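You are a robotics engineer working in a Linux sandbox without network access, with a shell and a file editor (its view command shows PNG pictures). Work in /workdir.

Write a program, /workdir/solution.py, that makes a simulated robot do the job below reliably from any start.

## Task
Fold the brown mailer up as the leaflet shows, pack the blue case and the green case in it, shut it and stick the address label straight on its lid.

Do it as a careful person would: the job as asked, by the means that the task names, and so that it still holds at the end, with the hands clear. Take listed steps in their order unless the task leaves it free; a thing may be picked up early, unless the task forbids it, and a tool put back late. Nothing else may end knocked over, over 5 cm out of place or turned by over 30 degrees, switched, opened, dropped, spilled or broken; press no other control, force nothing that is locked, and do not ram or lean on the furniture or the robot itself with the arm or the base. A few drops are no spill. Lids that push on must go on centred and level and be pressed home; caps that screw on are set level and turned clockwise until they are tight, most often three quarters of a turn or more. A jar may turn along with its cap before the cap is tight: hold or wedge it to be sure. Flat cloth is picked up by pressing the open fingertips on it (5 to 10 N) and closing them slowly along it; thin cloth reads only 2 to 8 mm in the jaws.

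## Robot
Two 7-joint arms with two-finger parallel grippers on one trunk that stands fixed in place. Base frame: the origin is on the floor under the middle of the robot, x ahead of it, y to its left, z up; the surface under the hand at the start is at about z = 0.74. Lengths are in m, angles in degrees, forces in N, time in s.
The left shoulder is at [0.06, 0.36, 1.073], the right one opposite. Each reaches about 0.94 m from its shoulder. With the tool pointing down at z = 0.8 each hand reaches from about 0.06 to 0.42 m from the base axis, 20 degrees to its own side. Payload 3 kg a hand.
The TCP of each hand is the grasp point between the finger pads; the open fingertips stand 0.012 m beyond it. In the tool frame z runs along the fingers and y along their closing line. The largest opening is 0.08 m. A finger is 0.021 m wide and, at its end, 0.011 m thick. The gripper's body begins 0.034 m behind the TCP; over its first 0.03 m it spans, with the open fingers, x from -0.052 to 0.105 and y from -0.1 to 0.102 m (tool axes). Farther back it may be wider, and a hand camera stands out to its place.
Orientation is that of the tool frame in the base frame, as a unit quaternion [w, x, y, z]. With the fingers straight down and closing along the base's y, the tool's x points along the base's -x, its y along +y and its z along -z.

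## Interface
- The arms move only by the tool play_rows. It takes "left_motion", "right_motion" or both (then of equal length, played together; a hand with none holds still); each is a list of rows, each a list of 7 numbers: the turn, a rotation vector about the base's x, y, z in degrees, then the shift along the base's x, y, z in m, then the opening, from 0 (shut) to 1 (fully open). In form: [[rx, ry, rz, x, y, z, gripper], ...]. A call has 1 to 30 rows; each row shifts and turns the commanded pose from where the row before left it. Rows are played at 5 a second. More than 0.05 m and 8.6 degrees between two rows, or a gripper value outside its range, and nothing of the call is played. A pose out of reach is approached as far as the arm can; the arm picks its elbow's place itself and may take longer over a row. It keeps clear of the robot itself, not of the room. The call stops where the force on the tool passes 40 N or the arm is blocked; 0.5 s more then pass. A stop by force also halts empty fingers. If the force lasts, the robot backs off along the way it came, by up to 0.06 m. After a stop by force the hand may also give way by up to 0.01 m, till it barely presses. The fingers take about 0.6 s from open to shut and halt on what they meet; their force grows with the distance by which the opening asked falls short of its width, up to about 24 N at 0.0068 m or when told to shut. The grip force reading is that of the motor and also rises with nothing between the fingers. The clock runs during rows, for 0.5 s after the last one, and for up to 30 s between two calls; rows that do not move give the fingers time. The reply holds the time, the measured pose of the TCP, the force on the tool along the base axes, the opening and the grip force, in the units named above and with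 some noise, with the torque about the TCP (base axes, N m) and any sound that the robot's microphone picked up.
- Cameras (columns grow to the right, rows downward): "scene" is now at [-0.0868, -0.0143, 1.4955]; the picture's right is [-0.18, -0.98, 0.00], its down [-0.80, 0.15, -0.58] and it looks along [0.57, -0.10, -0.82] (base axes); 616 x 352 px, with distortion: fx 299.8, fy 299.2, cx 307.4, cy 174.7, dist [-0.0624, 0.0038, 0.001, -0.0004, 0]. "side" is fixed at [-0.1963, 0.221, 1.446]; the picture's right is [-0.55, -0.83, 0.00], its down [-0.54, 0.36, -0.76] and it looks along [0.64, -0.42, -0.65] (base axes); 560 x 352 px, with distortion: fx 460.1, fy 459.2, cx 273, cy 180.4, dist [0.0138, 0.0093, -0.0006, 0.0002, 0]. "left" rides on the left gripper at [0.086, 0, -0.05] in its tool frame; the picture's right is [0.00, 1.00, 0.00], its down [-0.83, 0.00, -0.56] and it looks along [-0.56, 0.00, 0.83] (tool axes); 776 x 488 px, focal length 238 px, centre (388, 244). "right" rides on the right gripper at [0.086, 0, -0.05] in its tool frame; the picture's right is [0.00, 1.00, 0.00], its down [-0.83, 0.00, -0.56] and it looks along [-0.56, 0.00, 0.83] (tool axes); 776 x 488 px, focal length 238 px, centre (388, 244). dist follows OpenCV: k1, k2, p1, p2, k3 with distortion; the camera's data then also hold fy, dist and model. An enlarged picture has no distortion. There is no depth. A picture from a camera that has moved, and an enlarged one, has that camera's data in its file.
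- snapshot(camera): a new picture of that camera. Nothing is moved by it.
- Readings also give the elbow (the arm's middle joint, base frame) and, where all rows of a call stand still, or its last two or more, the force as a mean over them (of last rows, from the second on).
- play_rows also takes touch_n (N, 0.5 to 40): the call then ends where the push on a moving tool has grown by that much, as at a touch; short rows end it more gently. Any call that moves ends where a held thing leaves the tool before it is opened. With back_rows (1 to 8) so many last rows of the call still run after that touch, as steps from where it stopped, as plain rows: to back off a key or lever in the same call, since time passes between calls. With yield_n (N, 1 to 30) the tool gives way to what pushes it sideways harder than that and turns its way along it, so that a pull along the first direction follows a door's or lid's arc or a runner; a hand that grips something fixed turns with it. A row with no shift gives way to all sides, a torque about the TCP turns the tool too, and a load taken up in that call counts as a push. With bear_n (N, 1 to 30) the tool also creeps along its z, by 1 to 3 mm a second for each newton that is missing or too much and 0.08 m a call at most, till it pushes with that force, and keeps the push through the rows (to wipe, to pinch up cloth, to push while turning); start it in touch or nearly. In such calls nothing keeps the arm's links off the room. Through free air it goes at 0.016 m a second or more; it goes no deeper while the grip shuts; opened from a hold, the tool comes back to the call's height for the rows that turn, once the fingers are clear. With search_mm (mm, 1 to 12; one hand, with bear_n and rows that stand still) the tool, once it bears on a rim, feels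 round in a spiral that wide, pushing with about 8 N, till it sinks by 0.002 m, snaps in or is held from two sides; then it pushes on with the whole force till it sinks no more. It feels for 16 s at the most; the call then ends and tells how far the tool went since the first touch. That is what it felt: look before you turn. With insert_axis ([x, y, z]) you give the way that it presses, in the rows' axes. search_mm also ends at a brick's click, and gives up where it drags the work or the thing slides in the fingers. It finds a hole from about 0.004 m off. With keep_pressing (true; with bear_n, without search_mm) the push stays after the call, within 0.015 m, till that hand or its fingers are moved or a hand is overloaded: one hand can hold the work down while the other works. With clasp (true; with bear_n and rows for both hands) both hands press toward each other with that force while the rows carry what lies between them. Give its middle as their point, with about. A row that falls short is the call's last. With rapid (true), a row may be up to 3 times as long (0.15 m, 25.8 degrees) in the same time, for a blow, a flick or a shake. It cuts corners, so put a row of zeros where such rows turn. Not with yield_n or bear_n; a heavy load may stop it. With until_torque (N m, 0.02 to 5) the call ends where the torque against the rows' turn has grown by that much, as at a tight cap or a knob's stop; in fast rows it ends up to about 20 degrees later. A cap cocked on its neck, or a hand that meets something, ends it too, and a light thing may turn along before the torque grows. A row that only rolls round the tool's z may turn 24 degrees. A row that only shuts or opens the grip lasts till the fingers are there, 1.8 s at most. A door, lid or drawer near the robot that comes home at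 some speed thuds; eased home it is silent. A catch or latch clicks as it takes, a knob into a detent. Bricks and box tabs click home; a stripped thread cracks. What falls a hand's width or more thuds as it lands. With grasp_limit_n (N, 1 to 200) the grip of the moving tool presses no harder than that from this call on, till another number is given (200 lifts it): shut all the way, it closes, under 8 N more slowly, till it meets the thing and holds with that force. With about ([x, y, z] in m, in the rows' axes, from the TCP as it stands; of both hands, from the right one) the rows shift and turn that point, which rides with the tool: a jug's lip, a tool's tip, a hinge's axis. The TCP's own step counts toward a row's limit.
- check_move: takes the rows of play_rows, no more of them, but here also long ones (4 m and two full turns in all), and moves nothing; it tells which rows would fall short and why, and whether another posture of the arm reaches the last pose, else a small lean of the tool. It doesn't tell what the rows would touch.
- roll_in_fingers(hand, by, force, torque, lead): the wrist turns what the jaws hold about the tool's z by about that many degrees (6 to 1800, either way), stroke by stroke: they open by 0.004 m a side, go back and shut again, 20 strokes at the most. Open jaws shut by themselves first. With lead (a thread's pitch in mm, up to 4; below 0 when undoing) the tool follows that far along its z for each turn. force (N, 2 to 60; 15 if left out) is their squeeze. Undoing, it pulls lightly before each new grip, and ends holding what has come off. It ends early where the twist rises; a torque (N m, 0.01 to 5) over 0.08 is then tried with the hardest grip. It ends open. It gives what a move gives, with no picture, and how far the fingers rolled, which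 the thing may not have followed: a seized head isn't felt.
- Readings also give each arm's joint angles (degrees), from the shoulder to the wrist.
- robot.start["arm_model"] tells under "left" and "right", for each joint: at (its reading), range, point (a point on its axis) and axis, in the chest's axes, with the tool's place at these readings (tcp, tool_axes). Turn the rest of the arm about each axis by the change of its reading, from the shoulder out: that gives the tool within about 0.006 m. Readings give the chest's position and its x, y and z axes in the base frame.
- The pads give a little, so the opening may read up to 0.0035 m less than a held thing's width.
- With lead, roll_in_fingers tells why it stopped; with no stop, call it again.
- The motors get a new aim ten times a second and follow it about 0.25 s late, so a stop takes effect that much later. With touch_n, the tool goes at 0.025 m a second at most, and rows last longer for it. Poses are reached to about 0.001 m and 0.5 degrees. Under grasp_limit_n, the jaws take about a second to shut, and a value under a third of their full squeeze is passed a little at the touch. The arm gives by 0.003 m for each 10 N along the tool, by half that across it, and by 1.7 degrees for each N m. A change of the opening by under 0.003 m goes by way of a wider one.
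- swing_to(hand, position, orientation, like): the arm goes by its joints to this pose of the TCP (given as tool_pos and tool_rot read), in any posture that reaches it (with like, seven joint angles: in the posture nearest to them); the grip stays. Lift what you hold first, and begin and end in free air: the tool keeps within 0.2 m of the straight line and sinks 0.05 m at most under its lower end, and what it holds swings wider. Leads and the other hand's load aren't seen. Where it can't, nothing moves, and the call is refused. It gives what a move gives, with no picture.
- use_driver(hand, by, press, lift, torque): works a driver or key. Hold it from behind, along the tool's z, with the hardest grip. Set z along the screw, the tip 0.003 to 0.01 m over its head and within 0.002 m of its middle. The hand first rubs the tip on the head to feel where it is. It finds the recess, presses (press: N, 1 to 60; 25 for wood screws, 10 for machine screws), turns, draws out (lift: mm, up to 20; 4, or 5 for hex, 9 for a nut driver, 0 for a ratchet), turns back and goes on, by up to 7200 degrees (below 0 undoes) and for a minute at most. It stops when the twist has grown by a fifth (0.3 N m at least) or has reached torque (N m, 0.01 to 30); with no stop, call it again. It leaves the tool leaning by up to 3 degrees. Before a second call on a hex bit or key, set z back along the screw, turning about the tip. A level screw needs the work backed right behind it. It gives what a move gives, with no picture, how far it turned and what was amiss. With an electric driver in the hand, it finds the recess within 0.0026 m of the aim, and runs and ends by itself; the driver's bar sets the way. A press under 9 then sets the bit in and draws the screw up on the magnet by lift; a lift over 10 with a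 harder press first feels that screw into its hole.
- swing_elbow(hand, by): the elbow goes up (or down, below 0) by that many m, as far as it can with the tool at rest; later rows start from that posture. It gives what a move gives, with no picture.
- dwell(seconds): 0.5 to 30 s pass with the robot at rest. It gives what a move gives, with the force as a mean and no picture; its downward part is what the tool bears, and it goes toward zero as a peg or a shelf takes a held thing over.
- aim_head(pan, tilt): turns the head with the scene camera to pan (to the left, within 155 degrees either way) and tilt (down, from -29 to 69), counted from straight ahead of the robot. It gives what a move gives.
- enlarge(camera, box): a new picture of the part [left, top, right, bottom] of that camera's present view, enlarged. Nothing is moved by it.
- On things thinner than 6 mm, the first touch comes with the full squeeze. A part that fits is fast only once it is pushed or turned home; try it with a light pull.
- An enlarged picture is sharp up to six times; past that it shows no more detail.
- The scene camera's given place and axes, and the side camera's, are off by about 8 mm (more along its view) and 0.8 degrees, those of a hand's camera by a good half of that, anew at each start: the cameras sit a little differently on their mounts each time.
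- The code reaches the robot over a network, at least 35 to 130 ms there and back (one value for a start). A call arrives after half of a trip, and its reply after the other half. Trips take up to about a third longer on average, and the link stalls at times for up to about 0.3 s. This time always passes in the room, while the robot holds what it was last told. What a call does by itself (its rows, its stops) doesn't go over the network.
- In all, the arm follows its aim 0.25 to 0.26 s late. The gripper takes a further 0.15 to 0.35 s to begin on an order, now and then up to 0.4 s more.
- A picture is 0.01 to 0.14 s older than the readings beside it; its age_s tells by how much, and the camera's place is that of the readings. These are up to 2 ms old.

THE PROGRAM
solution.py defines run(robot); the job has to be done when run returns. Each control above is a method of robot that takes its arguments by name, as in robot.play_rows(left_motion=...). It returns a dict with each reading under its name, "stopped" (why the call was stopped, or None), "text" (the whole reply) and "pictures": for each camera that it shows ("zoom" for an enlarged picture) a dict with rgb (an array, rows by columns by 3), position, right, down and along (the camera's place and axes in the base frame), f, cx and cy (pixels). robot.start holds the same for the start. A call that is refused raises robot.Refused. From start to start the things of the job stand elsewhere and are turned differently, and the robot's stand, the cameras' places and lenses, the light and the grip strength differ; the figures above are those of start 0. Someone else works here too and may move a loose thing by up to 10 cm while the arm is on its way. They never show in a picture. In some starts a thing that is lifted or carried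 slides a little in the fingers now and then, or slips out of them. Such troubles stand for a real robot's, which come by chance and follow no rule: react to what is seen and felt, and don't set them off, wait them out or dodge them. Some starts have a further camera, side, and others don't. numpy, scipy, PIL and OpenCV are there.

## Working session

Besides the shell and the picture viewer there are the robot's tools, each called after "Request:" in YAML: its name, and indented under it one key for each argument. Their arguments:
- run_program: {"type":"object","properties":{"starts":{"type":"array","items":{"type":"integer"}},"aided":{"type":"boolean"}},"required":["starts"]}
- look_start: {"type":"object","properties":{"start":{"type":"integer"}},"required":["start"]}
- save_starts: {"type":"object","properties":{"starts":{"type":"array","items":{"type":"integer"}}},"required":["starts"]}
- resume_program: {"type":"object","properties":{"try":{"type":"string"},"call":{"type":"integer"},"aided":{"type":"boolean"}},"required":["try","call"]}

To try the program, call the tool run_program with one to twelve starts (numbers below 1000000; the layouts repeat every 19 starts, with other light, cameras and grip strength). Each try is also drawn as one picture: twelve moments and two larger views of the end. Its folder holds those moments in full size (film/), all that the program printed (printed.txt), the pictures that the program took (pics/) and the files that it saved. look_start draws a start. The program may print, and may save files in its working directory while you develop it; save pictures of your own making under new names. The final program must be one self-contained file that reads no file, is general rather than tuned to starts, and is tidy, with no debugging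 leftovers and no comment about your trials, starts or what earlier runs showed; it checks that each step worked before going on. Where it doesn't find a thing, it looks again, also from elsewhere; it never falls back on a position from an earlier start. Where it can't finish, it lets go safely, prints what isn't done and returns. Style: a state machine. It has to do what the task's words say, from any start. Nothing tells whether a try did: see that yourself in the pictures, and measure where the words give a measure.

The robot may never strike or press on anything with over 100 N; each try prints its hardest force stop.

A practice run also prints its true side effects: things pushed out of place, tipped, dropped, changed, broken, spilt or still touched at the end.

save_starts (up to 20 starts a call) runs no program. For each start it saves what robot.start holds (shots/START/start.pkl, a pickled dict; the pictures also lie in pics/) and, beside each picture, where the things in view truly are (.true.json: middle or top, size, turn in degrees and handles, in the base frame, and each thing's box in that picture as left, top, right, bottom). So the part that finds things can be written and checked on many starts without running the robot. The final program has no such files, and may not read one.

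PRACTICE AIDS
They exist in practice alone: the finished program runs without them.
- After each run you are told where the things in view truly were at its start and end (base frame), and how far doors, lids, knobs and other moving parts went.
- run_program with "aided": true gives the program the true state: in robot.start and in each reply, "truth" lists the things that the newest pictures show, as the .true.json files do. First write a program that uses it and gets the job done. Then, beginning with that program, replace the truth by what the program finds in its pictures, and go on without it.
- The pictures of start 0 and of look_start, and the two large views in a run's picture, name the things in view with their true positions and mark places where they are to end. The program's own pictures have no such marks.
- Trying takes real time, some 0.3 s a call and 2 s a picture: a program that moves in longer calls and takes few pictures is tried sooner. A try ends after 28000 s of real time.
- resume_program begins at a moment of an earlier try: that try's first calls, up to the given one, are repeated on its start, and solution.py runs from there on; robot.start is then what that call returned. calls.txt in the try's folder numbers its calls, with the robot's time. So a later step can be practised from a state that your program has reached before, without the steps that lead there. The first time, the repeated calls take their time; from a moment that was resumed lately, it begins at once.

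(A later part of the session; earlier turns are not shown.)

```bash
cd /workdir/dev; cat fold.py
```

```text
# ---------------------------------------------------------------- the moves of one hand

CRUISE = 240.0  # height of the fingertips on the way
BITE = 22.0     # how far the fingers reach past a flap's edge
ROOF = 124.0    # bend of the tuck while the lid comes down
ROOF_X = 15.0   # where the fingers take the lid
TIPPED = 28.0   # bend of the lid when the fingers take it
DRAGGED = 0.8   # the share of the fingers' way that a dragged blank follows
SWEEP = ((33, 12), (33, 2), (32, -8), (30, -16), (26, -22), (20, -24), (13, -23), (5, -20), (-4, -18), (-15, -15))


class Worker:
    """The moves are written for the right hand at the mailer's right end, and mirrored for the left hand."""

    def __init__(self, hands, eyes, hand):
        self.hands, self.eyes, self.hand = hands, eyes, hand
        self.side = 1 if hand == "right" else -1
        self.holding = None

    @property
    def site(self):
        return self.eyes.site.facing(self.side)

    @property
    def aim(self):
        return self.hands.aim[self.hand]

    @property
    def width(self):
        return self.hands.width(self.hand)

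    def grip(self, *place):
        return self.site.grip(*place)

    def move(self, *path, **options):
        self.hands.move(self.hand, *path, **options)

    def bear(self, newtons, rest=3, toward=DOWN, **options):
        self.move(self.aim, rest=rest, bear_n=newtons, insert_axis=toward.tolist(), **options)

    def look(self):
        self.eyes.check_mailer()

    def foresee(self, goals, mishaps=()):
        """Tells the eyes which creases are about to be bent; of a pair, the one at this hand's end is meant."""
        self.eyes.foresee({name if name in self.eyes.angles else f"{self.hand} {name}": goal for name, goal in goals.items()}, mishaps)

    def side_angles(self):
        """The angle of this end's outer wall, and the bend from there to the inner wall."""
        outer, top, inner = (self.eyes.angles[f"{self.hand} {part}"] for part in SIDE_PARTS)
        return outer, top + inner

    @staticmethod
    def overhead(pose):
        return pose.raised(max(0.0, CRUISE + TIP - (pose.p[2] - TABLE) / MM))

    def rise(self, width):
        """Goes up to the cruising height; if the other arm is in the way, it first makes way to its own side."""
        def up():
            return [self.overhead(self.aim), self.overhead(self.aim).opened(width)]

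        if self.hands.play({self.hand: up()}):
            self.move(self.aim.shifted(vec(0, -0.08 * self.side, 0)))
            self.move(*up())

    def fly_over(self, pose, *later):
        """Goes to the cruising height over a pose, in a posture that suits the later poses too."""
        self.rise(pose.width)
        self.hands.swing(self.hand, self.overhead(pose), pose, *later, self.overhead((pose, *later)[-1]))

    def travel(self, pose, *later):
        self.fly_over(pose, *later)
        self.move(pose)

    def approach(self, pose, *later):
        """Goes straight to a pose if the hand is already turned for it, else by way of the cruising height."""
        if np.linalg.norm(turn_between(self.aim.R, pose.R)) < 8 and np.linalg.norm(self.aim.p - pose.p) < 0.2:
            self.move(pose)
        else:
            self.travel(pose, *later)

    def rest(self, ahead=0.43, aside=0.34):
        """Waits beside the work, with the camera looking at it."""
        self.let_go()
        pose = Site(vec(ahead, -aside * self.side, TABLE), -90, self.side).grip((0, 0, 270), DOWN, vec(1, -1, 0), FULL_OPENING)
        if np.linalg.norm(self.aim.p - pose.p) > 0.01 or np.linalg.norm(turn_between(self.aim.R, pose.R)) > 3:
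            self.fly_over(pose)

    def draw_off(self):
        """Loosens the fingers and takes them out of whatever they were doing."""
        self.hands.take_over(self.hand)
        self.holding = None
        loose = self.aim.opened(min(FULL_OPENING, self.width + 8))
        for pose in (loose, loose.backed(50), loose.backed(50).raised(30)):
            self.hands.play({self.hand: [pose]}, step=12, rest=1, grasp_limit_n=200)

    def land(self, pose):
        """Comes down to just over a pose and feels for the surface."""
        self.move(pose.raised(3), step=4, rest=2)
        self.bear(4, rest=5)

    # ---- holding

    HOLDS = {"base": ((70, 50, CARD + 4.4), leaning(OUTWARD, 30), OUTWARD, 76),
             "flap": ((138, 0, CARD + 4.4), leaning(OUTWARD, 30), OUTWARD, 68),
             "wall": ((68, -6, RIM_Z + 7), leaning(OUTWARD, 70) * cos(9) + BACK * sin(9), leaning(OUTWARD, 160), 46),
             "wall's front": ((68, -23, RIM_Z + 7), leaning(OUTWARD, 70) * cos(9) + BACK * sin(9), leaning(OUTWARD, 160), 20),
             "wall's edge": ((78, 0, RIM_Z + 8.6), leaning(OUTWARD, 80), UP, 52)}

    def hold(self, part):
        """Pins the mailer down with the fingertips, unless they already do."""
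        if self.holding == part and self.hands.force(self.hand)[2] > 12:
            return
        place, again = self.HOLDS[part], self.holding == part
        self.let_go()
        if not again:
            self.fly_over(self.grip(*place))
            self.look()
            self.move(self.overhead(self.grip(*place).backed(40)))
        self.move(self.grip(*place).raised(16).backed(40))
        self.look()
        self.move(self.grip(*place).raised(16))
        self.holding = part
        self.land(self.grip(*place))
        self.bear(12, rest=2)
        self.bear(24, rest=4, keep_pressing=True)

    def let_go(self):
        part, self.holding = self.holding, None
        if part:
            self.move(self.aim.raised(20), self.aim.raised(20).backed(40))

    def draw(self, goal):
        """Presses both fingertips on the flat side flap and draws the mailer to that site."""
        def tips(site, z=CARD):
            return site.facing(self.side).grip((168, 0, z), DOWN, OUTWARD, 54)

        self.travel(tips(self.site, 90), tips(self.site), tips(goal))
        self.look()
        self.move(tips(self.site, 20), step=25)
        self.land(tips(self.site))
        self.bear(9)
        start, end, pressed = tips(self.site), tips(goal), self.aim
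        self.hands.play({self.hand: [Pose(pressed.p + (end.p - start.p) / DRAGGED, end.R, end.width)]}, step=3, swing=1, bear_n=9)
        self.eyes.foresee_move(pressed.p, (self.aim.p - pressed.p) * DRAGGED, turn_between(pressed.R, self.aim.R)[2] * DRAGGED)
        self.move(self.aim.raised(90))
        self.look()

    # ---- front and back walls

    def raise_flap(self, flap, newtons):
        """Stands a flat flap up with one pad pressed against its edge, so that it stays half raised."""
        length = flap.length

        def beside():
            return self.grip(flap.at(length + 7, 1), leaning(flap.outward, 4), OUTWARD if flap.outward[1] else FRONT, 60, flap.outward, 30)

        self.approach(beside().raised(45), beside(), beside().raised(length).shifted(self.site.vector(-flap.outward) * length * MM))
        self.look()
        self.move(beside().raised(17))
        self.land(beside())
        self.foresee(flap.raised)
        inward, support = self.site.vector(-flap.outward), self.hands.force(self.hand)[2]
        self.move(self.aim.raised(GIVE * support + 0.5) if support > 2 else beside().raised(-2), rest=1)
        for _ in range(4):
            before = self.hands.measured(self.hand).p
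            self.bear(3.5, rest=6, toward=inward)
            if (self.hands.measured(self.hand).p - before) @ inward < 1.2 * MM:
                break
        if support > 2:
            self.bear(4)
        self.bear(newtons, rest=4, toward=inward)
        start = self.aim

        def arc(angle, beyond=0.0):
            radius = length + beyond
            return start.raised(radius * sin(angle)).shifted(inward * (length - radius * cos(angle)) * MM)

        for slope, angles in ((0, (0.5, 1.2, 2.2, 3.5, 5, 7, 9, 11, 13, 16, 19, 22, 25, 28)), (30, range(31, 47, 3)), (50, range(49, 65, 3))):
            push = inward * cos(slope) - UP * sin(slope)
            self.move(*[arc(angle) for angle in angles], bear_n=newtons, insert_axis=push.tolist())
            crept = self.aim.p - arc(angles[-1]).p
            if crept @ push > 10 * MM:
                return self.move(self.aim.raised(25).shifted(-inward * 15 * MM))
            start = start.shifted(crept)
        self.move(arc(74, -1), arc(84, -1), step=6)
        self.move(arc(70, 5), arc(55, 14), arc(55, 14).raised(15), step=20)

    def pinch_tuck(self, *later):
        """Stands the half-raised tuck up with one pad and pinches it."""
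        def pad(out, up, width=60):
            return self.grip((8, TUCK_Y + out, up + HINGE_Z), leaning(OUTWARD, 10), OUTWARD, width, BACK, width / 2)

        self.travel(pad(TUCK + 6, 70), pad(TUCK + 6, 4), *later)
        self.look()
        self.foresee({"tuck flap": 40})
        self.move(pad(TUCK + 6, 20))
        self.move(pad(TUCK + 6, 4), pad(TUCK - 2, 4), step=5)
        self.move(*[pad(TUCK * cos(a) - 1, TUCK * sin(a) - low) for a, low in ((26, 14), (34, 14), (42, 14), (50, 15), (60, 18))], step=5)
        self.move(*[pad(out, TUCK - BITE, width) for out, width in ((17, 52), (13, 44), (9, 36), (6, 28), (4, 20), (3, 12), (1, 2))], step=6)
        self.pinch("tuck flap")

    def pinch(self, name):
        self.move(self.aim.opened(0), rest=1)
        if not 0.5 < self.width < 5:
            raise Trouble(f"the {name} is not between the fingers")

    def draw_back_wall(self):
        """Draws lid and back wall over the base by the tuck, so that the wall stays standing."""
        def drawn(angle, radius=WALL + LID + 1):
            lean, reach = np.interp(angle, [70, 155], [0, 10]), TUCK - BITE - HINGE_Z
            return self.grip((8, WALL_Y + radius * cos(angle) - reach * sin(lean), HINGE_Z + radius * sin(angle) + reach * cos(lean)),
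                             turn(OUTWARD, lean) @ leaning(OUTWARD, 10), OUTWARD, 0)

        self.pinch_tuck(drawn(80), drawn(150), drawn(84))
        self.foresee({"back wall": 68, "lid": 8, "tuck flap": 0})
        self.move(*[drawn(a) for a in range(10, 151, 10)], step=20, rest=1)
        self.move(*[drawn(a, WALL + LID) for a in (135, 120, 100, 84)], step=30)
        self.move(self.aim.opened(40), rest=1)
        self.move(self.aim.raised(45))

    def outside(self, end, out, up, x=32):
        """The fingers' sides that far outside the crease of the back wall (`end` is 1) or of the front wall (-1)."""
        lean = np.interp(out, [-12, 2], [8, 22]) if end > 0 else 8
        return self.grip((x, end * (WALL_Y + 9 + out), up), leaning(BACK * end, lean), BACK * end, 10)

    def on_wall(self, end, angle, radius=42, x=32):
        return self.outside(end, radius * cos(angle) + HINGE_Z * sin(angle), HINGE_Z + radius * sin(angle) - HINGE_Z * cos(angle), x)

    def crease_wall(self, end):
        """Pushes the front or back wall far over the base, so that it springs back nearly upright."""
        away = self.outside(end, *((90, 45) if end > 0 else (62, 50)))
        self.travel(away, self.on_wall(end, 149, 52), away)
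        self.look()
        ears = {f"{hand} {'back' if end > 0 else 'front'} ear": -14 for hand in HANDS}
        self.foresee(ears | ({"back wall": 82, "lid": 5, "left lid wing": 0, "right lid wing": 0} if end > 0 else {"front wall": 83}))
        way = ((40, 38),) if end > 0 else ((62, 22), (58, 10), (50, 13), (44, 21), (36, 28), (26, 35))
        self.move(*[self.outside(end, *at) for at in way + ((14, 42),)], step=10)
        self.move(*[self.on_wall(end, *at) for at in ((90, 47), (105, 50), (120, 52), (135, 53), (143, 53), (149, 53))], step=8, rest=2)
        self.bear(15)
        self.bear(30, rest=8)
        self.move(*[self.on_wall(end, a, 52) for a in (140, 120, 100, 80)], self.outside(end, 30, 50), away, step=20)

    def nudge_back_wall(self):
        """Pushes the back wall a little past upright; it then stays as upright as its crease allows."""
        away = self.outside(1, 52, 45)
        self.travel(away, self.on_wall(1, 100, 47), away)
        self.look()
        self.foresee({"back wall": 85})
        self.move(self.outside(1, 40, 38), self.outside(1, 14, 42), self.on_wall(1, 90, 47), self.on_wall(1, 102, 49), step=10, rest=1)
        self.move(self.on_wall(1, 80, 50), self.outside(1, 30, 50), away, step=20)

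    def square_front_wall(self):
        """Pushes the front wall upright with the shut fingers."""
        def pad(out):
            return self.grip((10, -WALL_Y - HINGE_Z - out, 42), leaning(FRONT, 15), OUTWARD, 0, BACK, FINGER)

        self.travel(pad(32).raised(30), pad(0))
        self.look()
        self.move(pad(32), pad(42 * cos(self.eyes.angles["front wall"]) + 2), step=10)
        self.foresee({"front wall": 86})
        self.move(pad(-3), step=2, rest=2)
        self.move(pad(32), pad(32).raised(30), step=15)

    # ---- ears and side walls

    def at_ear(self, end, x, y, width, inner=False):
        """The jaws, or the `inner` finger, that far outside an ear's crease. `end` is 1 at the back, -1 at the front."""
        return self.grip((EAR_X + x, end * (WALL_Y + 6 + y), 36), leaning(OUTWARD, 67), UP, width, FRONT * end, inner * (width + FINGER) / 2)

    def fold_ear(self, end):
        """Sweeps an ear round with one finger, then squeezes it against its wall."""
        jaws, finger = partial(self.at_ear, end), partial(self.at_ear, end, width=46, inner=True)
        self.approach(jaws(33, -WALL_Y, 46).backed(45), finger(33, 32), jaws(-15, 0, 46))
        self.move(finger(33, 32).backed(45))
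        self.look()
        self.foresee({"back ear" if end > 0 else "front ear": 92})
        self.move(finger(33, 32))
        self.move(*[finger(*at) for at in SWEEP], step=7)
        self.move(*[jaws(-15, y, width) for y, width in ((6, 32), (1, 22), (-2, 14), (-3, 9))], rest=4)
        self.move(*[jaws(*at) for at in ((-15, -6, 26), (-13, -10, 42), (-6, -12, 52), (10, -12, 52))], step=6)
        self.move(self.aim.backed(65))

    def roll_side(self):
        """Rolls a half-raised side flap over the ears with one finger and presses its tab home. Tells whether it clicked."""
        def finger(x, z, width, lean):
            """While it is high, the hand also leans forward to pass the lid's wing."""
            bow = turn(OUTWARD, np.interp(z, [23, 60], [0, 7]))
            return self.grip((x, -10, z), bow @ leaning(OUTWARD, lean), bow @ FRONT, width, INWARD, width / 2 + FINGER)

        def behind(outer, bend, width, lean, off=0):
            """The inner finger behind the inner wall, 16 mm from its edge."""
            inner = outer + bend
            edge = vec(SIDE_X, HINGE_Z) + (HINGE_Z + off) * vec(sin(inner), -cos(inner))
            edge += sum(length * vec(cos(a), sin(a)) for length, a in ((WALL, outer), (6.7, outer + bend / 2), (59.5, inner)))
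            return finger(*edge - 16 * vec(cos(inner), sin(inner)), width, lean)

        def cradle(part, width=42, off=0):
            """The fingers astride a flap that has sprung back from being rolled, that far on its way up."""
< truncated lines 302-318 >
... 25), (52, 72, 50, 25), (65, 78, 74, 26))], step=12)
            self.move(*[behind(*stage) for stage in ((75, 82, 76, 27), (82, 86, 74, 28), (85, 89, 64, 28), (87, 92, 55, 27), (88, 95, 50, 25))], step=7)
        self.move(*[finger(*stage) for stage in ((33, 50, 46, 19), (34, 40, 42, 12), (38, 31, 38, 6), (44, 25, 32, 0))], step=5)
        return self.latch_side()

    def latch_side(self):
        """Squeezes the two side walls together while the palm presses on them."""
        def jaws(x, z, width):
            return self.grip((x, -10, z), DOWN, FRONT, width)

        def clicked():
            return "click" in self.hands.heard[before:]

        before = len(self.hands.heard)
        self.move(*[jaws(x, 23, width) for x, width in ((72, 31), (75, 24), (78, 17), (79, 13))])
        for squeeze in (3, 6, 3):
            self.move(jaws(80, 23, 0), rest=1)
            self.move(self.aim, rest=4, grasp_limit_n=squeeze)
            self.hands.play({self.hand: [jaws(80, 18, 0)]}, step=2)
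            for palm in (10, 18, 26):
                if self.hands.play({self.hand: [self.aim]}, rest=5, bear_n=palm, insert_axis=DOWN.tolist()) or palm > 15 and clicked():
                    break
            self.hands.play({self.hand: [self.aim.opened(15)]}, rest=2, grasp_limit_n=200)
            self.move(jaws(80, 23, 15))
            if clicked():
                break
        self.move(jaws(76, 23, 36), rest=1)
        self.move(jaws(66, 30, 60), jaws(62, 55, 70), jaws(62, 80, 70), step=10)
        return clicked()

    # ---- cases

    def take_case(self, find, offset, *later):
        """Grips a case that far from its middle and lifts it. `find` looks for it and gives its site."""
        def jaws(case, z, width=72):
            return case.grip((offset, 0, z), DOWN, OUTWARD, width)

        self.fly_over(jaws(find(), 0), *later)
        self.move(self.overhead(jaws(find(), 0)))
        self.move(jaws(find(), 110))
        case = find()
        self.move(jaws(case, 110), jaws(case, 30))
        self.move(jaws(case, 3), step=10)
        self.move(jaws(case, 3, 0), rest=2)
        self.carry(self.aim.raised(28), step=10)

    def carry(self, *path, step=25):
        self.move(*path, step=step, patience=0)
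        if not 46 < self.width < 56:
            raise Trouble("the case is not between the fingers")

    def park_case(self, place, offset):
        def jaws(z, width=0):
            return place.grip((offset, 0, z), DOWN, OUTWARD, width)

        self.carry(jaws(31), jaws(16))
        self.move(jaws(4), step=4, patience=0)
        self.move(jaws(4, 72), rest=1)
        self.move(jaws(110, 72))

    def pack_case(self):
        """Lowers the held case between the walls; the hand's body nudges the lid back."""
        def jaws(y, z, width=0, x=0):
            return self.grip((x, y, z), leaning(FRONT, 10), OUTWARD, width)

        self.carry(self.aim.raised(55), jaws(-60, 86, x=170), jaws(-60, 86))
        with suppress(Lost):
            self.look()
        self.foresee({"lid": -14})
        self.carry(jaws(-55, 84), jaws(3, 80), jaws(3, 70), step=8)
        self.move(jaws(3, 52), step=4, patience=0)
        self.move(jaws(3, 52, 57), rest=2)
        self.move(jaws(3, 76, 57), jaws(-55, 84, 57), jaws(-55, 130, 57), step=15)

    # ---- lid

    def fold_wing(self):
        """Sweeps a wing of the lid round with one finger, then squeezes it flat on the lid."""
        along = leaning(OUTWARD, 67)

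        def finger(x, y):
            return self.grip((WING_X + x, y, 104), along, UP, 56, FRONT, (56 + FINGER) / 2)

        def jaws(x, y, width):
            return self.grip((WING_X + x, y, 104), along, UP, width)

        def start():
            back, lid = self.eyes.slopes()
            return finger(35, WALL_Y + WALL * cos(back) + 50 * cos(lid) + 24)

        self.approach(start().backed(45))
        self.look()
        self.move(start())
        self.foresee({"lid wing": 98, "lid": 0})
        self.move(*[finger(*at) for at in ((35, 50), (35, 30), (34, 12), (30, 0))], step=9)
        self.move(*[finger(*at) for at in ((20, -4), (8, -2), (-8, 4), (-19, 14), (-26, 22))], step=7)
        self.move(*[jaws(-26, y, width) for y, width in ((50, 42), (47, 28), (45, 14), (45, 0))], rest=3)
        self.move(*[jaws(*at) for at in ((-26, 42, 26), (-22, 38, 48), (-10, 32, 70), (10, 32, 76))], step=6)
        self.move(self.aim.backed(65))

    def crease_tuck(self):
        """Pinches the tuck of the open lid and bends it forward about its crease."""
        def jaws(slope, lean, width=0):
            reach = TUCK - BITE
            return self.grip((36, WALL_Y + (WALL + LID) * cos(slope) - reach * sin(lean), HINGE_Z + (WALL + LID) * sin(slope) + reach * cos(lean)),
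                             leaning(FRONT, lean), OUTWARD, width)

        def slope():
            back, lid = self.eyes.slopes()
            return (WALL * back + LID * lid) / (WALL + LID)

        self.travel(jaws(slope(), 0, 80).raised(50), jaws(56, 66), jaws(78, 38))
        self.look()
        self.move(jaws(slope(), 0, 80).raised(50), jaws(slope(), 0, 80), step=20)
        self.pinch("tuck flap")
        taut = dict(bear_n=3, insert_axis=self.site.vector((0, cos(62), sin(62))).tolist())
        way = [jaws(*stage) for stage in zip(np.linspace(slope(), 56, 10), np.linspace(0, 66, 10))]
        self.foresee({"tuck flap": 52, "lid": 5})
        self.move(*way, swing=4, **taut)
        self.move(jaws(64, 48), jaws(74, 40), jaws(78, 38))
        self.move(jaws(78, 38, 36), rest=1)
        self.move(self.aim.backed(45))

    @staticmethod
    def on_lid(back, lid, out=LID, tuck=0, on_tuck=0):
        """A point on the outside of the lid or its tuck; `back` and `lid` are the slopes of back wall and lid."""
        def along(angle):
            return vec(0, cos(angle), sin(angle))

        return vec(ROOF_X, WALL_Y, HINGE_Z) + WALL * along(back) + out * along(lid) + on_tuck * along(lid + tuck) + HINGE_Z * along(lid + tuck - 90)

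    def roof_points(self, back, lid, tuck):
        """Where one fingertip touches the tuck, clear of the front wall, and the other the lid."""
        return self.on_lid(back, lid, LID, tuck, min(30, self.on_lid(back, lid)[2] - RIM_Z - 7)), self.on_lid(back, lid, LID - 42)

    def astride(self, front, rear):
        return self.grip((front + rear) / 2, np.cross(rear - front, OUTWARD), OUTWARD, np.linalg.norm(rear - front))

    def reopen_lid(self):
        """Pushes a half-shut lid back by the tuck's edge, so that it can be shut anew."""
        def pad(lid, gap=0):
            edge = self.on_lid(self.eyes.slopes()[0], lid, LID, self.eyes.angles["tuck flap"], TUCK)
            return self.grip(edge + FRONT * gap + DOWN * 16, DOWN, OUTWARD, FULL_OPENING, FRONT, FULL_OPENING / 2)

        self.travel(pad(self.eyes.slopes()[1], 14).raised(60), pad(64))
        self.look()
        slope = self.eyes.slopes()[1]
        self.foresee({"lid": 15})
        self.move(pad(slope, 14).raised(60), pad(slope, 14), *map(pad, np.linspace(slope, 64, 9)), step=12)
        self.move(pad(80, 5), pad(100, 10), pad(115, 14), pad(115, 14).raised(60), step=20)

    def tip_lid(self):
        """Pushes the lid forward by its tuck and bends the tuck in, till both lie between the fingertips. Returns their slopes."""
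        def roof(lid, tuck):
            return self.astride(*self.roof_points(back, lid, tuck))

        def pushing(lid, tuck, width=56):
            return self.grip(self.roof_points(back, lid, tuck)[0], leaning(BACK, 22), OUTWARD, width, FRONT, width / 2)

        back = 88
        self.travel(pushing(90, 45).raised(70), roof(115, 110), roof(155, ROOF), self.astride(vec(ROOF_X, -56, 76), vec(ROOF_X, 0, 61)))
        self.look()
        (back, lid), tuck = self.eyes.slopes(), self.eyes.angles["tuck flap"]
        tipped = max(lid + 3, back + TIPPED)
        self.move(pushing(lid - 8, tuck).raised(45), pushing(lid - 8, tuck).raised(8))
        self.foresee({"lid": tipped - back, "back wall": back, "tuck flap": 90})
        early = ((lid - 2, tuck), (max(lid, tipped - 8), tuck + 8), (tipped - 2, tuck + 18))
        self.move(*[pushing(*stage) for stage in early], step=7)
        self.move(*[pushing(tipped, bend, width) for bend, width in zip(np.linspace(tuck + 24, 104, 4), (56, 54, 52, 50))], step=5)
        self.move(roof(tipped, 110), roof(tipped + 3, ROOF), rest=2)
        return back, tipped + 3

    def tuck_in(self, back, lid):
        """Takes the lid down till the tuck is behind the front wall; the front finger then makes way, and the other presses it home."""
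        def released(lid, front):
            return self.astride(vec(ROOF_X, *front), self.roof_points(back, lid, 90)[1])

        self.foresee({"lid": 180 - back}, {"tuck flap": -10})
        slopes = np.linspace(lid, 164, 18)
        way = [self.roof_points(back, *stage) for stage in zip(slopes, np.interp(slopes, [150, 164], [ROOF, 108]))]
        self.move(*[self.astride(*points) for points in way], step=5, swing=3)
        self.move(*[released(*stage) for stage in zip(np.linspace(164, 169, 6), np.linspace(way[-1][0][1:], (-54, 74), 6))], step=4, swing=3)
        self.move(*[released(slope, (-54, 74)) for slope in (173, 177)], step=3, swing=3)
        self.bear(10, rest=8)
        self.move(self.aim.raised(15), step=4)
        self.move(self.aim.raised(60))

    def press_lid(self):
        """Presses the lid home near its front edge."""
        def tips(lid):
            return self.grip(self.on_lid(self.eyes.slopes()[0], lid, LID - 20), DOWN, OUTWARD, 0)

        self.travel(tips(self.eyes.slopes()[1]).raised(40), tips(180))
        self.look()
        self.foresee({"lid": 180 - self.eyes.slopes()[0], "tuck flap": 88})
        self.move(tips(180).raised(40), step=10)
        self.hands.play({self.hand: [tips(180).raised(3)]}, step=3, touch_n=12)
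        self.bear(16, rest=10)
        self.move(self.aim.raised(15), step=4)
        self.move(self.aim.raised(60))

    # ---- label

    @staticmethod
    def pad_at(site, y, z, beyond, pitch, skew, width):
        """The pose in which the point `beyond` mm past the near fingertip lies at (0, y, z); `skew` swings the hand to the left."""
        across, down = vec(0, sin(pitch), cos(pitch)), vec(0, cos(pitch), -sin(pitch))
        return site.grip(vec(0, y, z) - beyond * down, turn(across, -skew) @ down, INWARD, width, -across, width / 2)

    def take_label(self, find):
        """Bends the label's free end up with one pad, pinches it and peels it off. Returns the hand's skew."""
        arm = self.hands.arms[self.hand]

        def lifted(label, skew, angle=0, width=60):
            return self.pad_at(label, -LABEL_THIRD * (0.5 + cos(angle)), FEEDER_Z + LABEL_THIRD * sin(angle), -15, 60, skew, width)

        def beside(label, skew):
            return lifted(label, skew).shifted(lifted(label, skew, 0, 44).p - lifted(label, skew).p)

        def way(skew):
            return [beside(label, skew).backed(30).raised(45), beside(label, skew), lifted(label, skew).raised(90)]

        label = find()
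        skew = min((0, 10, 20, 30, 40), key=lambda skew: arm.effort(way(skew)) + arm.effort(self.label_way(skew)) + skew / 100)
        self.rise(60)
        self.hands.swing(self.hand, *way(skew))
        self.move(beside(find(), skew).backed(30).raised(10))
        label = find()
        self.move(beside(label, skew).backed(25), beside(label, skew), step=8, rest=1)
        for angle, width in ((0, 44), (20, 30), (40, 16), (60, 0)):
            self.move(lifted(label, skew, angle, width), rest=1, patience=0)
        self.move(*[self.aim.shifted(label.vector(by) * MM) for by in ((0, 4, 22), (0, 10, 60))], step=5, patience=0)
        return skew

    def over_lid(self, skew, height, pitch=60, width=0):
        """The pose in which the held label's bend is that high over its place on the lid."""
        return self.pad_at(self.eyes.label_place(), -LABEL_THIRD / 2, RIM_Z + height, 7, pitch, skew, width)

    def label_way(self, skew):
        return [self.over_lid(skew, *stage) for stage in ((110, 60), (25, 60), (14, 110), (180, 110))]

    def lay_label(self, skew):
        """Lays the label's far end on the lid, pins it with one finger and draws the other off the glue."""
        bend_at = partial(self.over_lid, skew)
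        self.move(self.aim.shifted(vec(0, 0.04, 0.03)), patience=0)
        self.hands.swing(self.hand, *self.label_way(skew))
        with suppress(Lost):
            self.look()
        self.move(bend_at(110), bend_at(60), step=15, patience=0)
        self.look()
        self.move(bend_at(48), bend_at(25), bend_at(16, 72), bend_at(14, 90), bend_at(14, 110), step=5, swing=5, patience=0)
        self.move(bend_at(14, 110, 22), rest=2)
        self.bear(3, rest=8)
        self.bear(9, rest=4)
        away = -self.site.vector((0, sin(110), cos(110))) * MM
        for width in (30, 38, 48, 60):
            self.move(self.aim.shifted(away * (width - self.aim.width) / 2).opened(width), rest=2, bear_n=9, insert_axis=DOWN.tolist())
        self.move(self.aim.raised(40), step=5)

    def press_label(self, label):
        """Presses the label down all over with the shut fingertips."""
        for y in (0, -LABEL_THIRD, LABEL_THIRD):
            for x in (-12, 12):
                pose = label.grip((x, y, RIM_Z), DOWN, OUTWARD, 0)
                self.approach(pose.raised(25))
                self.land(pose)
                self.bear(10)
                self.move(pose.raised(25))
        self.move(self.aim.raised(60))


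def drag(hands, eyes, places, shift, by):
    """Presses shut fingertips on the blank at these places from its middle, and shifts and turns them about it."""
    middle = eyes.site.point(MIDDLE)
    poses = {worker.hand: Site(middle + place, 0).grip((0, 0, CARD), DOWN, vec(0, -worker.side, 0), 0) for worker, place in places.items()}
    for worker in places:
        worker.approach(poses[worker.hand].raised(90))
    eyes.check_mailer()
    if np.linalg.norm(eyes.site.point(MIDDLE) - middle) > 20 * MM:
        return
    hands.move_both({hand: [pose.raised(16)] for hand, pose in poses.items()}, step=25)
    hands.move_both({hand: [pose.raised(3)] for hand, pose in poses.items()}, step=4, rest=2)
    hands.move_both({hand: [hands.aim[hand]] for hand in poses}, rest=5, bear_n=4)
    pressed = np.array([worker.aim.p for worker in places])
    hands.play({worker.hand: [worker.aim.shifted(shift * part + turn(UP, by * part) @ place - place) for part in np.linspace(0, 1, 9)]
                for worker, place in places.items()}, step=3, bear_n=8)
    went = np.linalg.norm([worker.aim.p for worker in places] - pressed, axis=1).sum()
    part = DRAGGED * went / sum(np.linalg.norm(shift + turn(UP, by) @ place - place) for place in places.values())
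    eyes.foresee_move(middle, shift * part, by * part)
    hands.move_both({hand: [hands.aim[hand].raised(90)] for hand in poses})
    eyes.check_mailer()
```

```bash
cd /workdir/dev; sed -n 295,322p fold.py; cat job.py
```

```text
            inner = outer + bend
            edge = vec(SIDE_X, HINGE_Z) + (HINGE_Z + off) * vec(sin(inner), -cos(inner))
            edge += sum(length * vec(cos(a), sin(a)) for length, a in ((WALL, outer), (6.7, outer + bend / 2), (59.5, inner)))
            return finger(*edge - 16 * vec(cos(inner), sin(inner)), width, lean)

        def cradle(part, width=42, off=0):
            """The fingers astride a flap that has sprung back from being rolled, that far on its way up."""
            outer, bend = self.side_angles()
            outer = np.interp(part, [0, 1], [np.clip(outer, 40, 84), 84])
            return behind(outer, np.interp(part, [0, 1], [min(bend, 182 - outer), 98]), width, np.interp(outer, [45, 85], [42, 25]), off)

        latched = {"outer wall": 90, "wall top": 95, "inner wall": 85}
        if sum(self.side_angles()) > 115:
            self.travel(cradle(0, 64, 15).raised(40), cradle(1), finger(44, 25, 32, 0))
            self.look()
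            self.move(cradle(0, 64, 15).raised(40), cradle(0, 64, 15), cradle(0, 52, 3), *map(cradle, np.linspace(0, 1, 6)), step=7)
            self.foresee(latched)
        else:
            self.travel(finger(208, 80, 0, 8), finger(208, 13, 0, 8), behind(65, 78, 74, 26), finger(44, 25, 32, 0))
            self.look()
            self.foresee(latched)
            self.move(finger(208, 25, 0, 8), step=25)
            self.move(*[finger(x, z, 0, lean) for x, z, lean in ((208, 13, 8), (199, 13, 11), (193, 19, 14), (186, 27, 16), (177, 34, 17), (166, 40, 17))], step=8)
            self.move(*[behind(*stage) for stage in ((6, 66, 0, 22), (18, 66, 0, 22), (30, 66, 0, 22), (40, 68, 20, 25), (52, 72, 50, 25), (65, 78, 74, 26))], step=12)
            self.move(*[behind(*stage) for stage in ((75, 82, 76, 27), (82, 86, 74, 28), (85, 89, 64, 28), (87, 92, 55, 27), (88, 95, 50, 25))], step=7)
        self.move(*[finger(*stage) for stage in ((33, 50, 46, 19), (34, 40, 42, 12), (38, 31, 38, 6), (44, 25, 32, 0))], step=5)
        return self.latch_side()



# ---------------------------------------------------------------- the job

class Bench:
    """Where there is room for each stage of the work, reckoned from the mat's front right corner (m).

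    The leaflet stands behind the mat, a wall and the feeder to its right, and tall fixtures beside its front left corner.
    """

    def __init__(self, front, right, label):
        near = max(0.36, np.clip(0.5, front + 0.04, front + 0.06))
        easy = max(near, 0.47)
        feeder = label.point((0, 50, 0))[1] + 0.06 * (abs(cos(label.yaw)) + abs(sin(label.yaw)))

        def place(x, from_right, yaw=-90):
            return Site(vec(x, right + from_right, TABLE), yaw)

        self.wall = right - 0.015
        self.turning = place(max(near, front + 0.085), np.interp(near, [0.36, 0.43], [0.53, 0.48]))
        self.walls = place(near, max(feeder - right + 0.23, np.interp(near, [0.36, 0.43, 0.5, 0.55], [0.55, 0.48, 0.48, 0.43])),
                           np.interp(near, [0.5, 0.55], [-90, -98]))
        nearer = max(0, near - front - 0.074)
        self.overhang = place(near - nearer, max(feeder + 0.23, self.walls.origin[1] - 1.8 * max(0, nearer - 0.02)) - right, self.walls.yaw)
        self.ends = {"right": place(easy, np.clip(feeder - right + 0.335, 0.48, 0.555)), "left": place(easy, 0.47)}
        self.slots = [place(easy + behind, 0.755, 90) for behind in (0.155, 0.235)]
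        self.fixtures = np.array([place(front + behind, 0.879).origin for behind in np.linspace(0.06, 0.13, 4)])

    def room(self, pose):
        """The gap between an upright hand and the tall fixtures, in mm."""
        outline = [(0, y, 0) for y in np.linspace(-0.09, 0.09, 7)] + [(x, 0, 0) for x in (-0.03, 0.03, 0.06, 0.09)]
        return np.linalg.norm((pose.p + outline @ pose.R.T)[:, None, :2] - self.fixtures[:, :2], axis=2).min() / MM - 33


class State(Enum):
    SURVEY = "finding the things"
    CLEAR = "clearing the cases off the work place"
    ARRANGE = "drawing the blank's front wall over the bench's edge"
    FRONT_FLAP = "raising the front wall"
    PLACE = "pushing the blank to its place"
    TUCK_FLAP = "raising the tuck flap"
    BACK_WALL = "standing the back wall up"
    FRONT_WALL = "standing the front wall up"
    RIGHT_EARS = "folding the right ears in"
    RIGHT_FLAP = "raising the right side"
    NUDGE = "setting the back wall upright"
    RIGHT_WALL = "rolling the right side in"
    TRIM = "keeping the back wall upright"
    LEFT_EARS = "folding the left ears in"
    LEFT_FLAP = "raising the left side"
    LEFT_WALL = "rolling the left side in"
    PACK = "packing the cases"
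    LEFT_WING = "folding the lid's left wing"
    RIGHT_WING = "folding the lid's right wing"
    SQUARE = "setting the front wall upright"
    TUCK = "creasing the tuck"
    SHUT = "shutting the lid"
    HOME = "pressing the lid home"
    LABEL = "sticking the label on"
    PRESS = "pressing the label down"
    DONE = "done"


class Job:
    """Each state does one step and checks it. It returns the state to go to, or None for the next one."""

    ATTEMPTS = 6
    VIEWPOINTS = ((0.50, 0.26, 8, -4), (0.38, 0.40, -8, 4), (0.56, 0.34, 0, 0))  # of the hands (m) and the head (degrees)

    def __init__(self, robot):
        self.robot, self.hands = robot, Hands(robot)
        self.eyes = Eyes(robot, self.hands)
        left, right = self.left, self.right = [Worker(self.hands, self.eyes, hand) for hand in HANDS]
        self.troubles = Trouble, robot.Refused
        self.viewpoints = cycle(self.VIEWPOINTS)
        self.bench = self.label = None
        self.packed = []
        self.attempt = 0
        self.steps = {
            State.SURVEY: self.survey, State.CLEAR: self.clear, State.ARRANGE: lambda: self.arrange(self.bench.overhang, 9),
            State.FRONT_FLAP: self.raise_front, State.PLACE: lambda: self.arrange(self.bench.walls, 25), State.TUCK_FLAP: self.raise_tuck,
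            State.BACK_WALL: self.stand_back_wall, State.FRONT_WALL: self.stand_front_wall,
            State.RIGHT_EARS: partial(self.fold_ears, right), State.RIGHT_FLAP: partial(self.raise_side, right), State.NUDGE: self.nudge,
            State.RIGHT_WALL: partial(self.roll_side, right), State.TRIM: self.trim,
            State.LEFT_EARS: partial(self.fold_ears, left), State.LEFT_FLAP: partial(self.raise_side, left),
            State.LEFT_WALL: partial(self.roll_side, left),
            State.PACK: self.pack, State.LEFT_WING: partial(self.fold_wing, left), State.RIGHT_WING: partial(self.fold_wing, right),
            State.SQUARE: self.square, State.TUCK: self.crease_tuck, State.SHUT: self.shut, State.HOME: self.press_home,
            State.LABEL: self.stick_label, State.PRESS: self.press_label}

    def run(self, state=State.SURVEY):
        order, entered = list(State), []
        while state is not State.DONE and entered.count(state) < self.ATTEMPTS:
            entered.append(state)
            self.attempt = entered.count(state)
            try:
                state = self.steps[state]() or order[order.index(state) + 1]
                self.eyes.settle()
            except self.troubles as trouble:
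                print(f"Trouble {state.value}: {trouble}")
                with suppress(*self.troubles):
                    self.recover(trouble)
        self.withdraw()
        left_over = [step.value for step in order[order.index(state):-1]]
        print("Not done: " + "; ".join(left_over) if left_over else "The mailer is folded, packed, shut and labelled.")

    def recover(self, trouble):
        for worker in (self.left, self.right):
            if not worker.holding:
                worker.draw_off()
        if isinstance(trouble, Lost):
            self.look_elsewhere()

    def look_elsewhere(self):
        ahead, aside, *head = next(self.viewpoints)
        self.left.rest(ahead, aside)
        self.right.rest(ahead, aside)
        self.eyes.turn_head(*head)
        if self.bench:
            self.eyes.recover_mailer()

    def withdraw(self):
        for worker in (self.left, self.right):
            try:
                worker.rest()
            except self.troubles:
                with suppress(*self.troubles):
                    worker.draw_off()

    def expect(self, name, least):
        self.eyes.check_mailer()
        if self.eyes.angles[name] < least:
            raise Trouble(f"the {name} stands at only {self.eyes.angles[name]:.0f} degrees")

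    def by_attempt(self, *choices):
        return choices[(self.attempt - 1) % len(choices)]

    def steady(self, worker, part=None):
        """Has the other hand hold the mailer for this one: by that part, or else the left hand by its flap and the right by its wall."""
        holder, usual = (self.left, "flap") if worker is self.right else (self.right, "wall")
        worker.let_go()
        if holder.holding == "base":
            worker.rest()
        holder.hold(part or usual)

    # ---- making room

    def survey(self):
        if self.attempt == 1:
            self.left.rest()
            self.right.rest()
        self.eyes.survey()
        self.bench = Bench(*self.eyes.mat * MM, self.eyes.label)
        self.hands.arms["right"].wall = self.bench.wall

    def take_case(self, colour, offsets, goal):
        """Takes the case in a grip that leaves the hand room and lets it go on to the goal. Returns the grip's offset."""
        case, arm = self.eyes.find_case(colour), self.hands.arms["left"]

        def way(heading, offset):
            pose, later = (site.grip((offset, 0, z), DOWN, OUTWARD, 0) for site, z in ((Site(case.origin, heading), 3), (goal, 50)))
            return [self.left.overhead(pose), pose, later, self.left.overhead(later)]

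        def find():
            seen = self.eyes.find_case(colour)
            return Site(seen.origin, heading + wrap(seen.yaw - heading, 180))

        grips = [(heading, offset) for heading in (case.yaw, case.yaw + 180) for offset in offsets]
        for heading, offset in sorted(grips, key=lambda grip: abs(grip[1]) / 20 - min(self.bench.room(way(*grip)[1]), 20) - 2 * sin(grip[0])):
            if arm.postures(way(heading, offset)):
                self.left.take_case(find, offset, way(heading, offset)[2])
                return offset
        raise Trouble(f"the {colour} case is out of reach")

    def clear(self):
        def distance(colour, slot):
            return np.linalg.norm(self.eyes.cases[colour].origin - slot.origin)

        def waiting():
            return [colour for colour in CASES if min(distance(colour, slot) for slot in self.bench.slots) > 12 * MM]

        def room(move):
            colour, slot = move
            other = self.eyes.cases[CASES[colour == CASES[0]]]
            return min(np.linalg.norm(other.point((x, 0, 0)) - slot.point((y, 0, 0))) for x in (-23, 23) for y in (-23, 0, 23))

        for _ in CASES:
            if waiting():
                colour, slot = max(((colour, slot) for colour in waiting() for slot in self.bench.slots), key=room)
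                self.left.park_case(slot, self.take_case(colour, (0, -36, 36), slot))
                self.eyes.cases[colour] = slot
                self.eyes.find_case(colour)
        if waiting():
            raise Trouble("a case is not where it was put")

    def arrange(self, goal, within):
        """Drags and turns the blank to that site, within so many mm."""
        self.eyes.check_mailer()
        for _ in range(10):
            by = wrap(goal.yaw - self.eyes.site.yaw)
            shift = (self.bench.turning if abs(by) > 35 else goal).point(MIDDLE) - self.eyes.site.point(MIDDLE)
            if abs(shift[0]) < within * MM and abs(shift[1]) < max(12, within) * MM and abs(by) < 3 + within / 9:
                return
            for worker in (self.left, self.right):
                if worker.holding or worker is self.left and np.linalg.norm(shift) > 60 * MM:
                    worker.rest()
            if np.linalg.norm(shift) > 60 * MM:
                drag(self.hands, self.eyes, {self.right: -unit(shift) * 30 * MM}, shift / DRAGGED, 0)
            else:
                by = np.clip(by / DRAGGED, -80, 80)
                apart = turn(UP, -by / 2) @ vec(0, 0.105, 0)
                drag(self.hands, self.eyes, {self.right: -apart, self.left: apart}, shift / DRAGGED, by)
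        raise Trouble("the blank does not come to its place")

    def make_room(self, worker):
        """Draws the mailer by its left flap to where this hand has room at its end."""
        goal = self.bench.ends[worker.hand]
        for _ in range(3):
            shift = goal.origin - self.eyes.site.origin
            if abs(shift[0]) < 20 * MM and -20 * MM < shift[1] * worker.side < 8 * MM and abs(wrap(goal.yaw - self.eyes.site.yaw)) < 7:
                return
            self.left.let_go()
            self.right.rest()
            self.left.draw(goal)

    # ---- folding

    def lifter(self):
        """The hand that has room to raise the front wall and the tuck; the other one pins the base down."""
        lifter, holder = (self.left, self.right) if self.bench.walls.origin[0] < 0.4 else (self.right, self.left)
        if not holder.holding:
            lifter.rest()
        holder.hold("base")
        return lifter

    def raise_front(self):
        lifter = self.lifter()
        if np.linalg.norm(self.eyes.site.origin - self.bench.overhang.origin) > 25 * MM:
            return State.ARRANGE
        lifter.raise_flap(FRONT_WALL, self.by_attempt(7, 9, 5.5, 12))
        self.expect("front wall", 22)

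    def raise_tuck(self):
        """A flap that slips off the pad keeps a slight bend, which gives the pad a better hold the next time."""
        for newtons in self.by_attempt((5, 6.5), (4, 8)):
            self.lifter().raise_flap(TUCK_FLAP, newtons)
            self.eyes.check_mailer()
            if self.eyes.angles["tuck flap"] > 22:
                return
        raise Trouble("the tuck flap did not stay up")

    def stand_back_wall(self):
        self.steady(self.right)
        if self.eyes.angles["back wall"] < 50:
            if self.eyes.angles["tuck flap"] < 16:
                return State.TUCK_FLAP
            self.right.draw_back_wall()
            self.expect("back wall", 50)
        self.right.crease_wall(1)
        self.expect("back wall", 72)

    def stand_front_wall(self):
        self.make_room(self.right)
        self.steady(self.right)
        self.right.crease_wall(-1)
        self.expect("front wall", 72)

    def fold_ears(self, worker):
        self.make_room(worker)
        for end, name in ((-1, "front ear"), (1, "back ear")):
            if self.eyes.angles[f"{worker.hand} {name}"] < 70:
                self.steady(worker)
                worker.fold_ear(end)
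                self.expect(f"{worker.hand} {name}", 70)

    def raise_side(self, worker):
        self.steady(worker)
        worker.raise_flap(SIDE_FLAP, self.by_attempt(4, 5, 4.5, 3.5))
        self.eyes.check_mailer()
        if sum(worker.side_angles()) < 24:
            raise Trouble("the side flap did not stay up")

    def nudge(self):
        """The first side catches both walls by their ears, so these have to be nearly upright then."""
        self.steady(self.right)
        self.right.nudge_back_wall()
        self.expect("back wall", 76 if self.attempt < 3 else 60)

    def roll_side(self, worker):
        self.steady(worker)
        clicked = worker.roll_side()
        self.eyes.check_mailer()
        if not clicked and sum(worker.side_angles()) < 255:
            raise Trouble("the tab did not click home")

    def trim(self):
        if self.eyes.angles["back wall"] < 80:
            self.nudge()

    # ---- packing, shutting, labelling

    def pack(self):
        def in_box():
            return self.eyes.share_in_box(colour) > 0.65

        for colour in CASES[len(self.packed):]:
            self.steady(self.left)
            if self.attempt == 1 or not in_box():
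                self.take_case(colour, (0,), self.left.site)
                self.left.pack_case()
                if not in_box():
                    raise Trouble(f"the {colour} case is not in the box")
            self.packed.append(colour)

    def fold_wing(self, worker):
        self.steady(worker, "wall's front" if worker is self.right else "wall")
        worker.fold_wing()
        self.expect(f"{worker.hand} lid wing", 86 if self.attempt < 3 else 75)

    def square(self):
        """Only an upright front wall holds the tuck."""
        if self.eyes.angles["front wall"] < 82:
            self.steady(self.right, "wall's edge")
            self.right.square_front_wall()
            self.expect("front wall", 80 if self.attempt < 3 else 0)

    def crease_tuck(self):
        self.steady(self.right, "wall's edge")
        self.right.crease_tuck()
        self.expect("tuck flap", 35)

    def shut(self):
        self.steady(self.right, "wall's edge")
        if self.eyes.slopes()[1] < 150:
            if self.eyes.slopes()[1] > 118:
                self.right.reopen_lid()
            self.right.tuck_in(*self.right.tip_lid())
            self.expect("lid", 150 - self.eyes.slopes()[0])

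    def press_home(self):
        self.steady(self.right, "wall's edge")
        self.right.press_lid()
        self.eyes.check_mailer()
        if self.eyes.slopes()[1] < 150:
            return State.SHUT
        if self.eyes.slopes()[1] < 172:
            raise Trouble("the lid does not go home")

    def stick_label(self):
        self.left.rest()
        if self.attempt > 1:
            with suppress(Lost):
                self.label = self.eyes.find_stuck_label()
        if not self.label:
            self.right.lay_label(self.right.take_label(self.eyes.find_label))
            self.right.rest()
            self.label = self.eyes.find_stuck_label()

    def press_label(self):
        self.right.press_label(self.label)
        self.right.rest()
        self.label = self.eyes.find_stuck_label()
        if self.eyes.slopes()[1] < 168:
            return State.SHUT


def run(robot):
    Job(robot).run()
```

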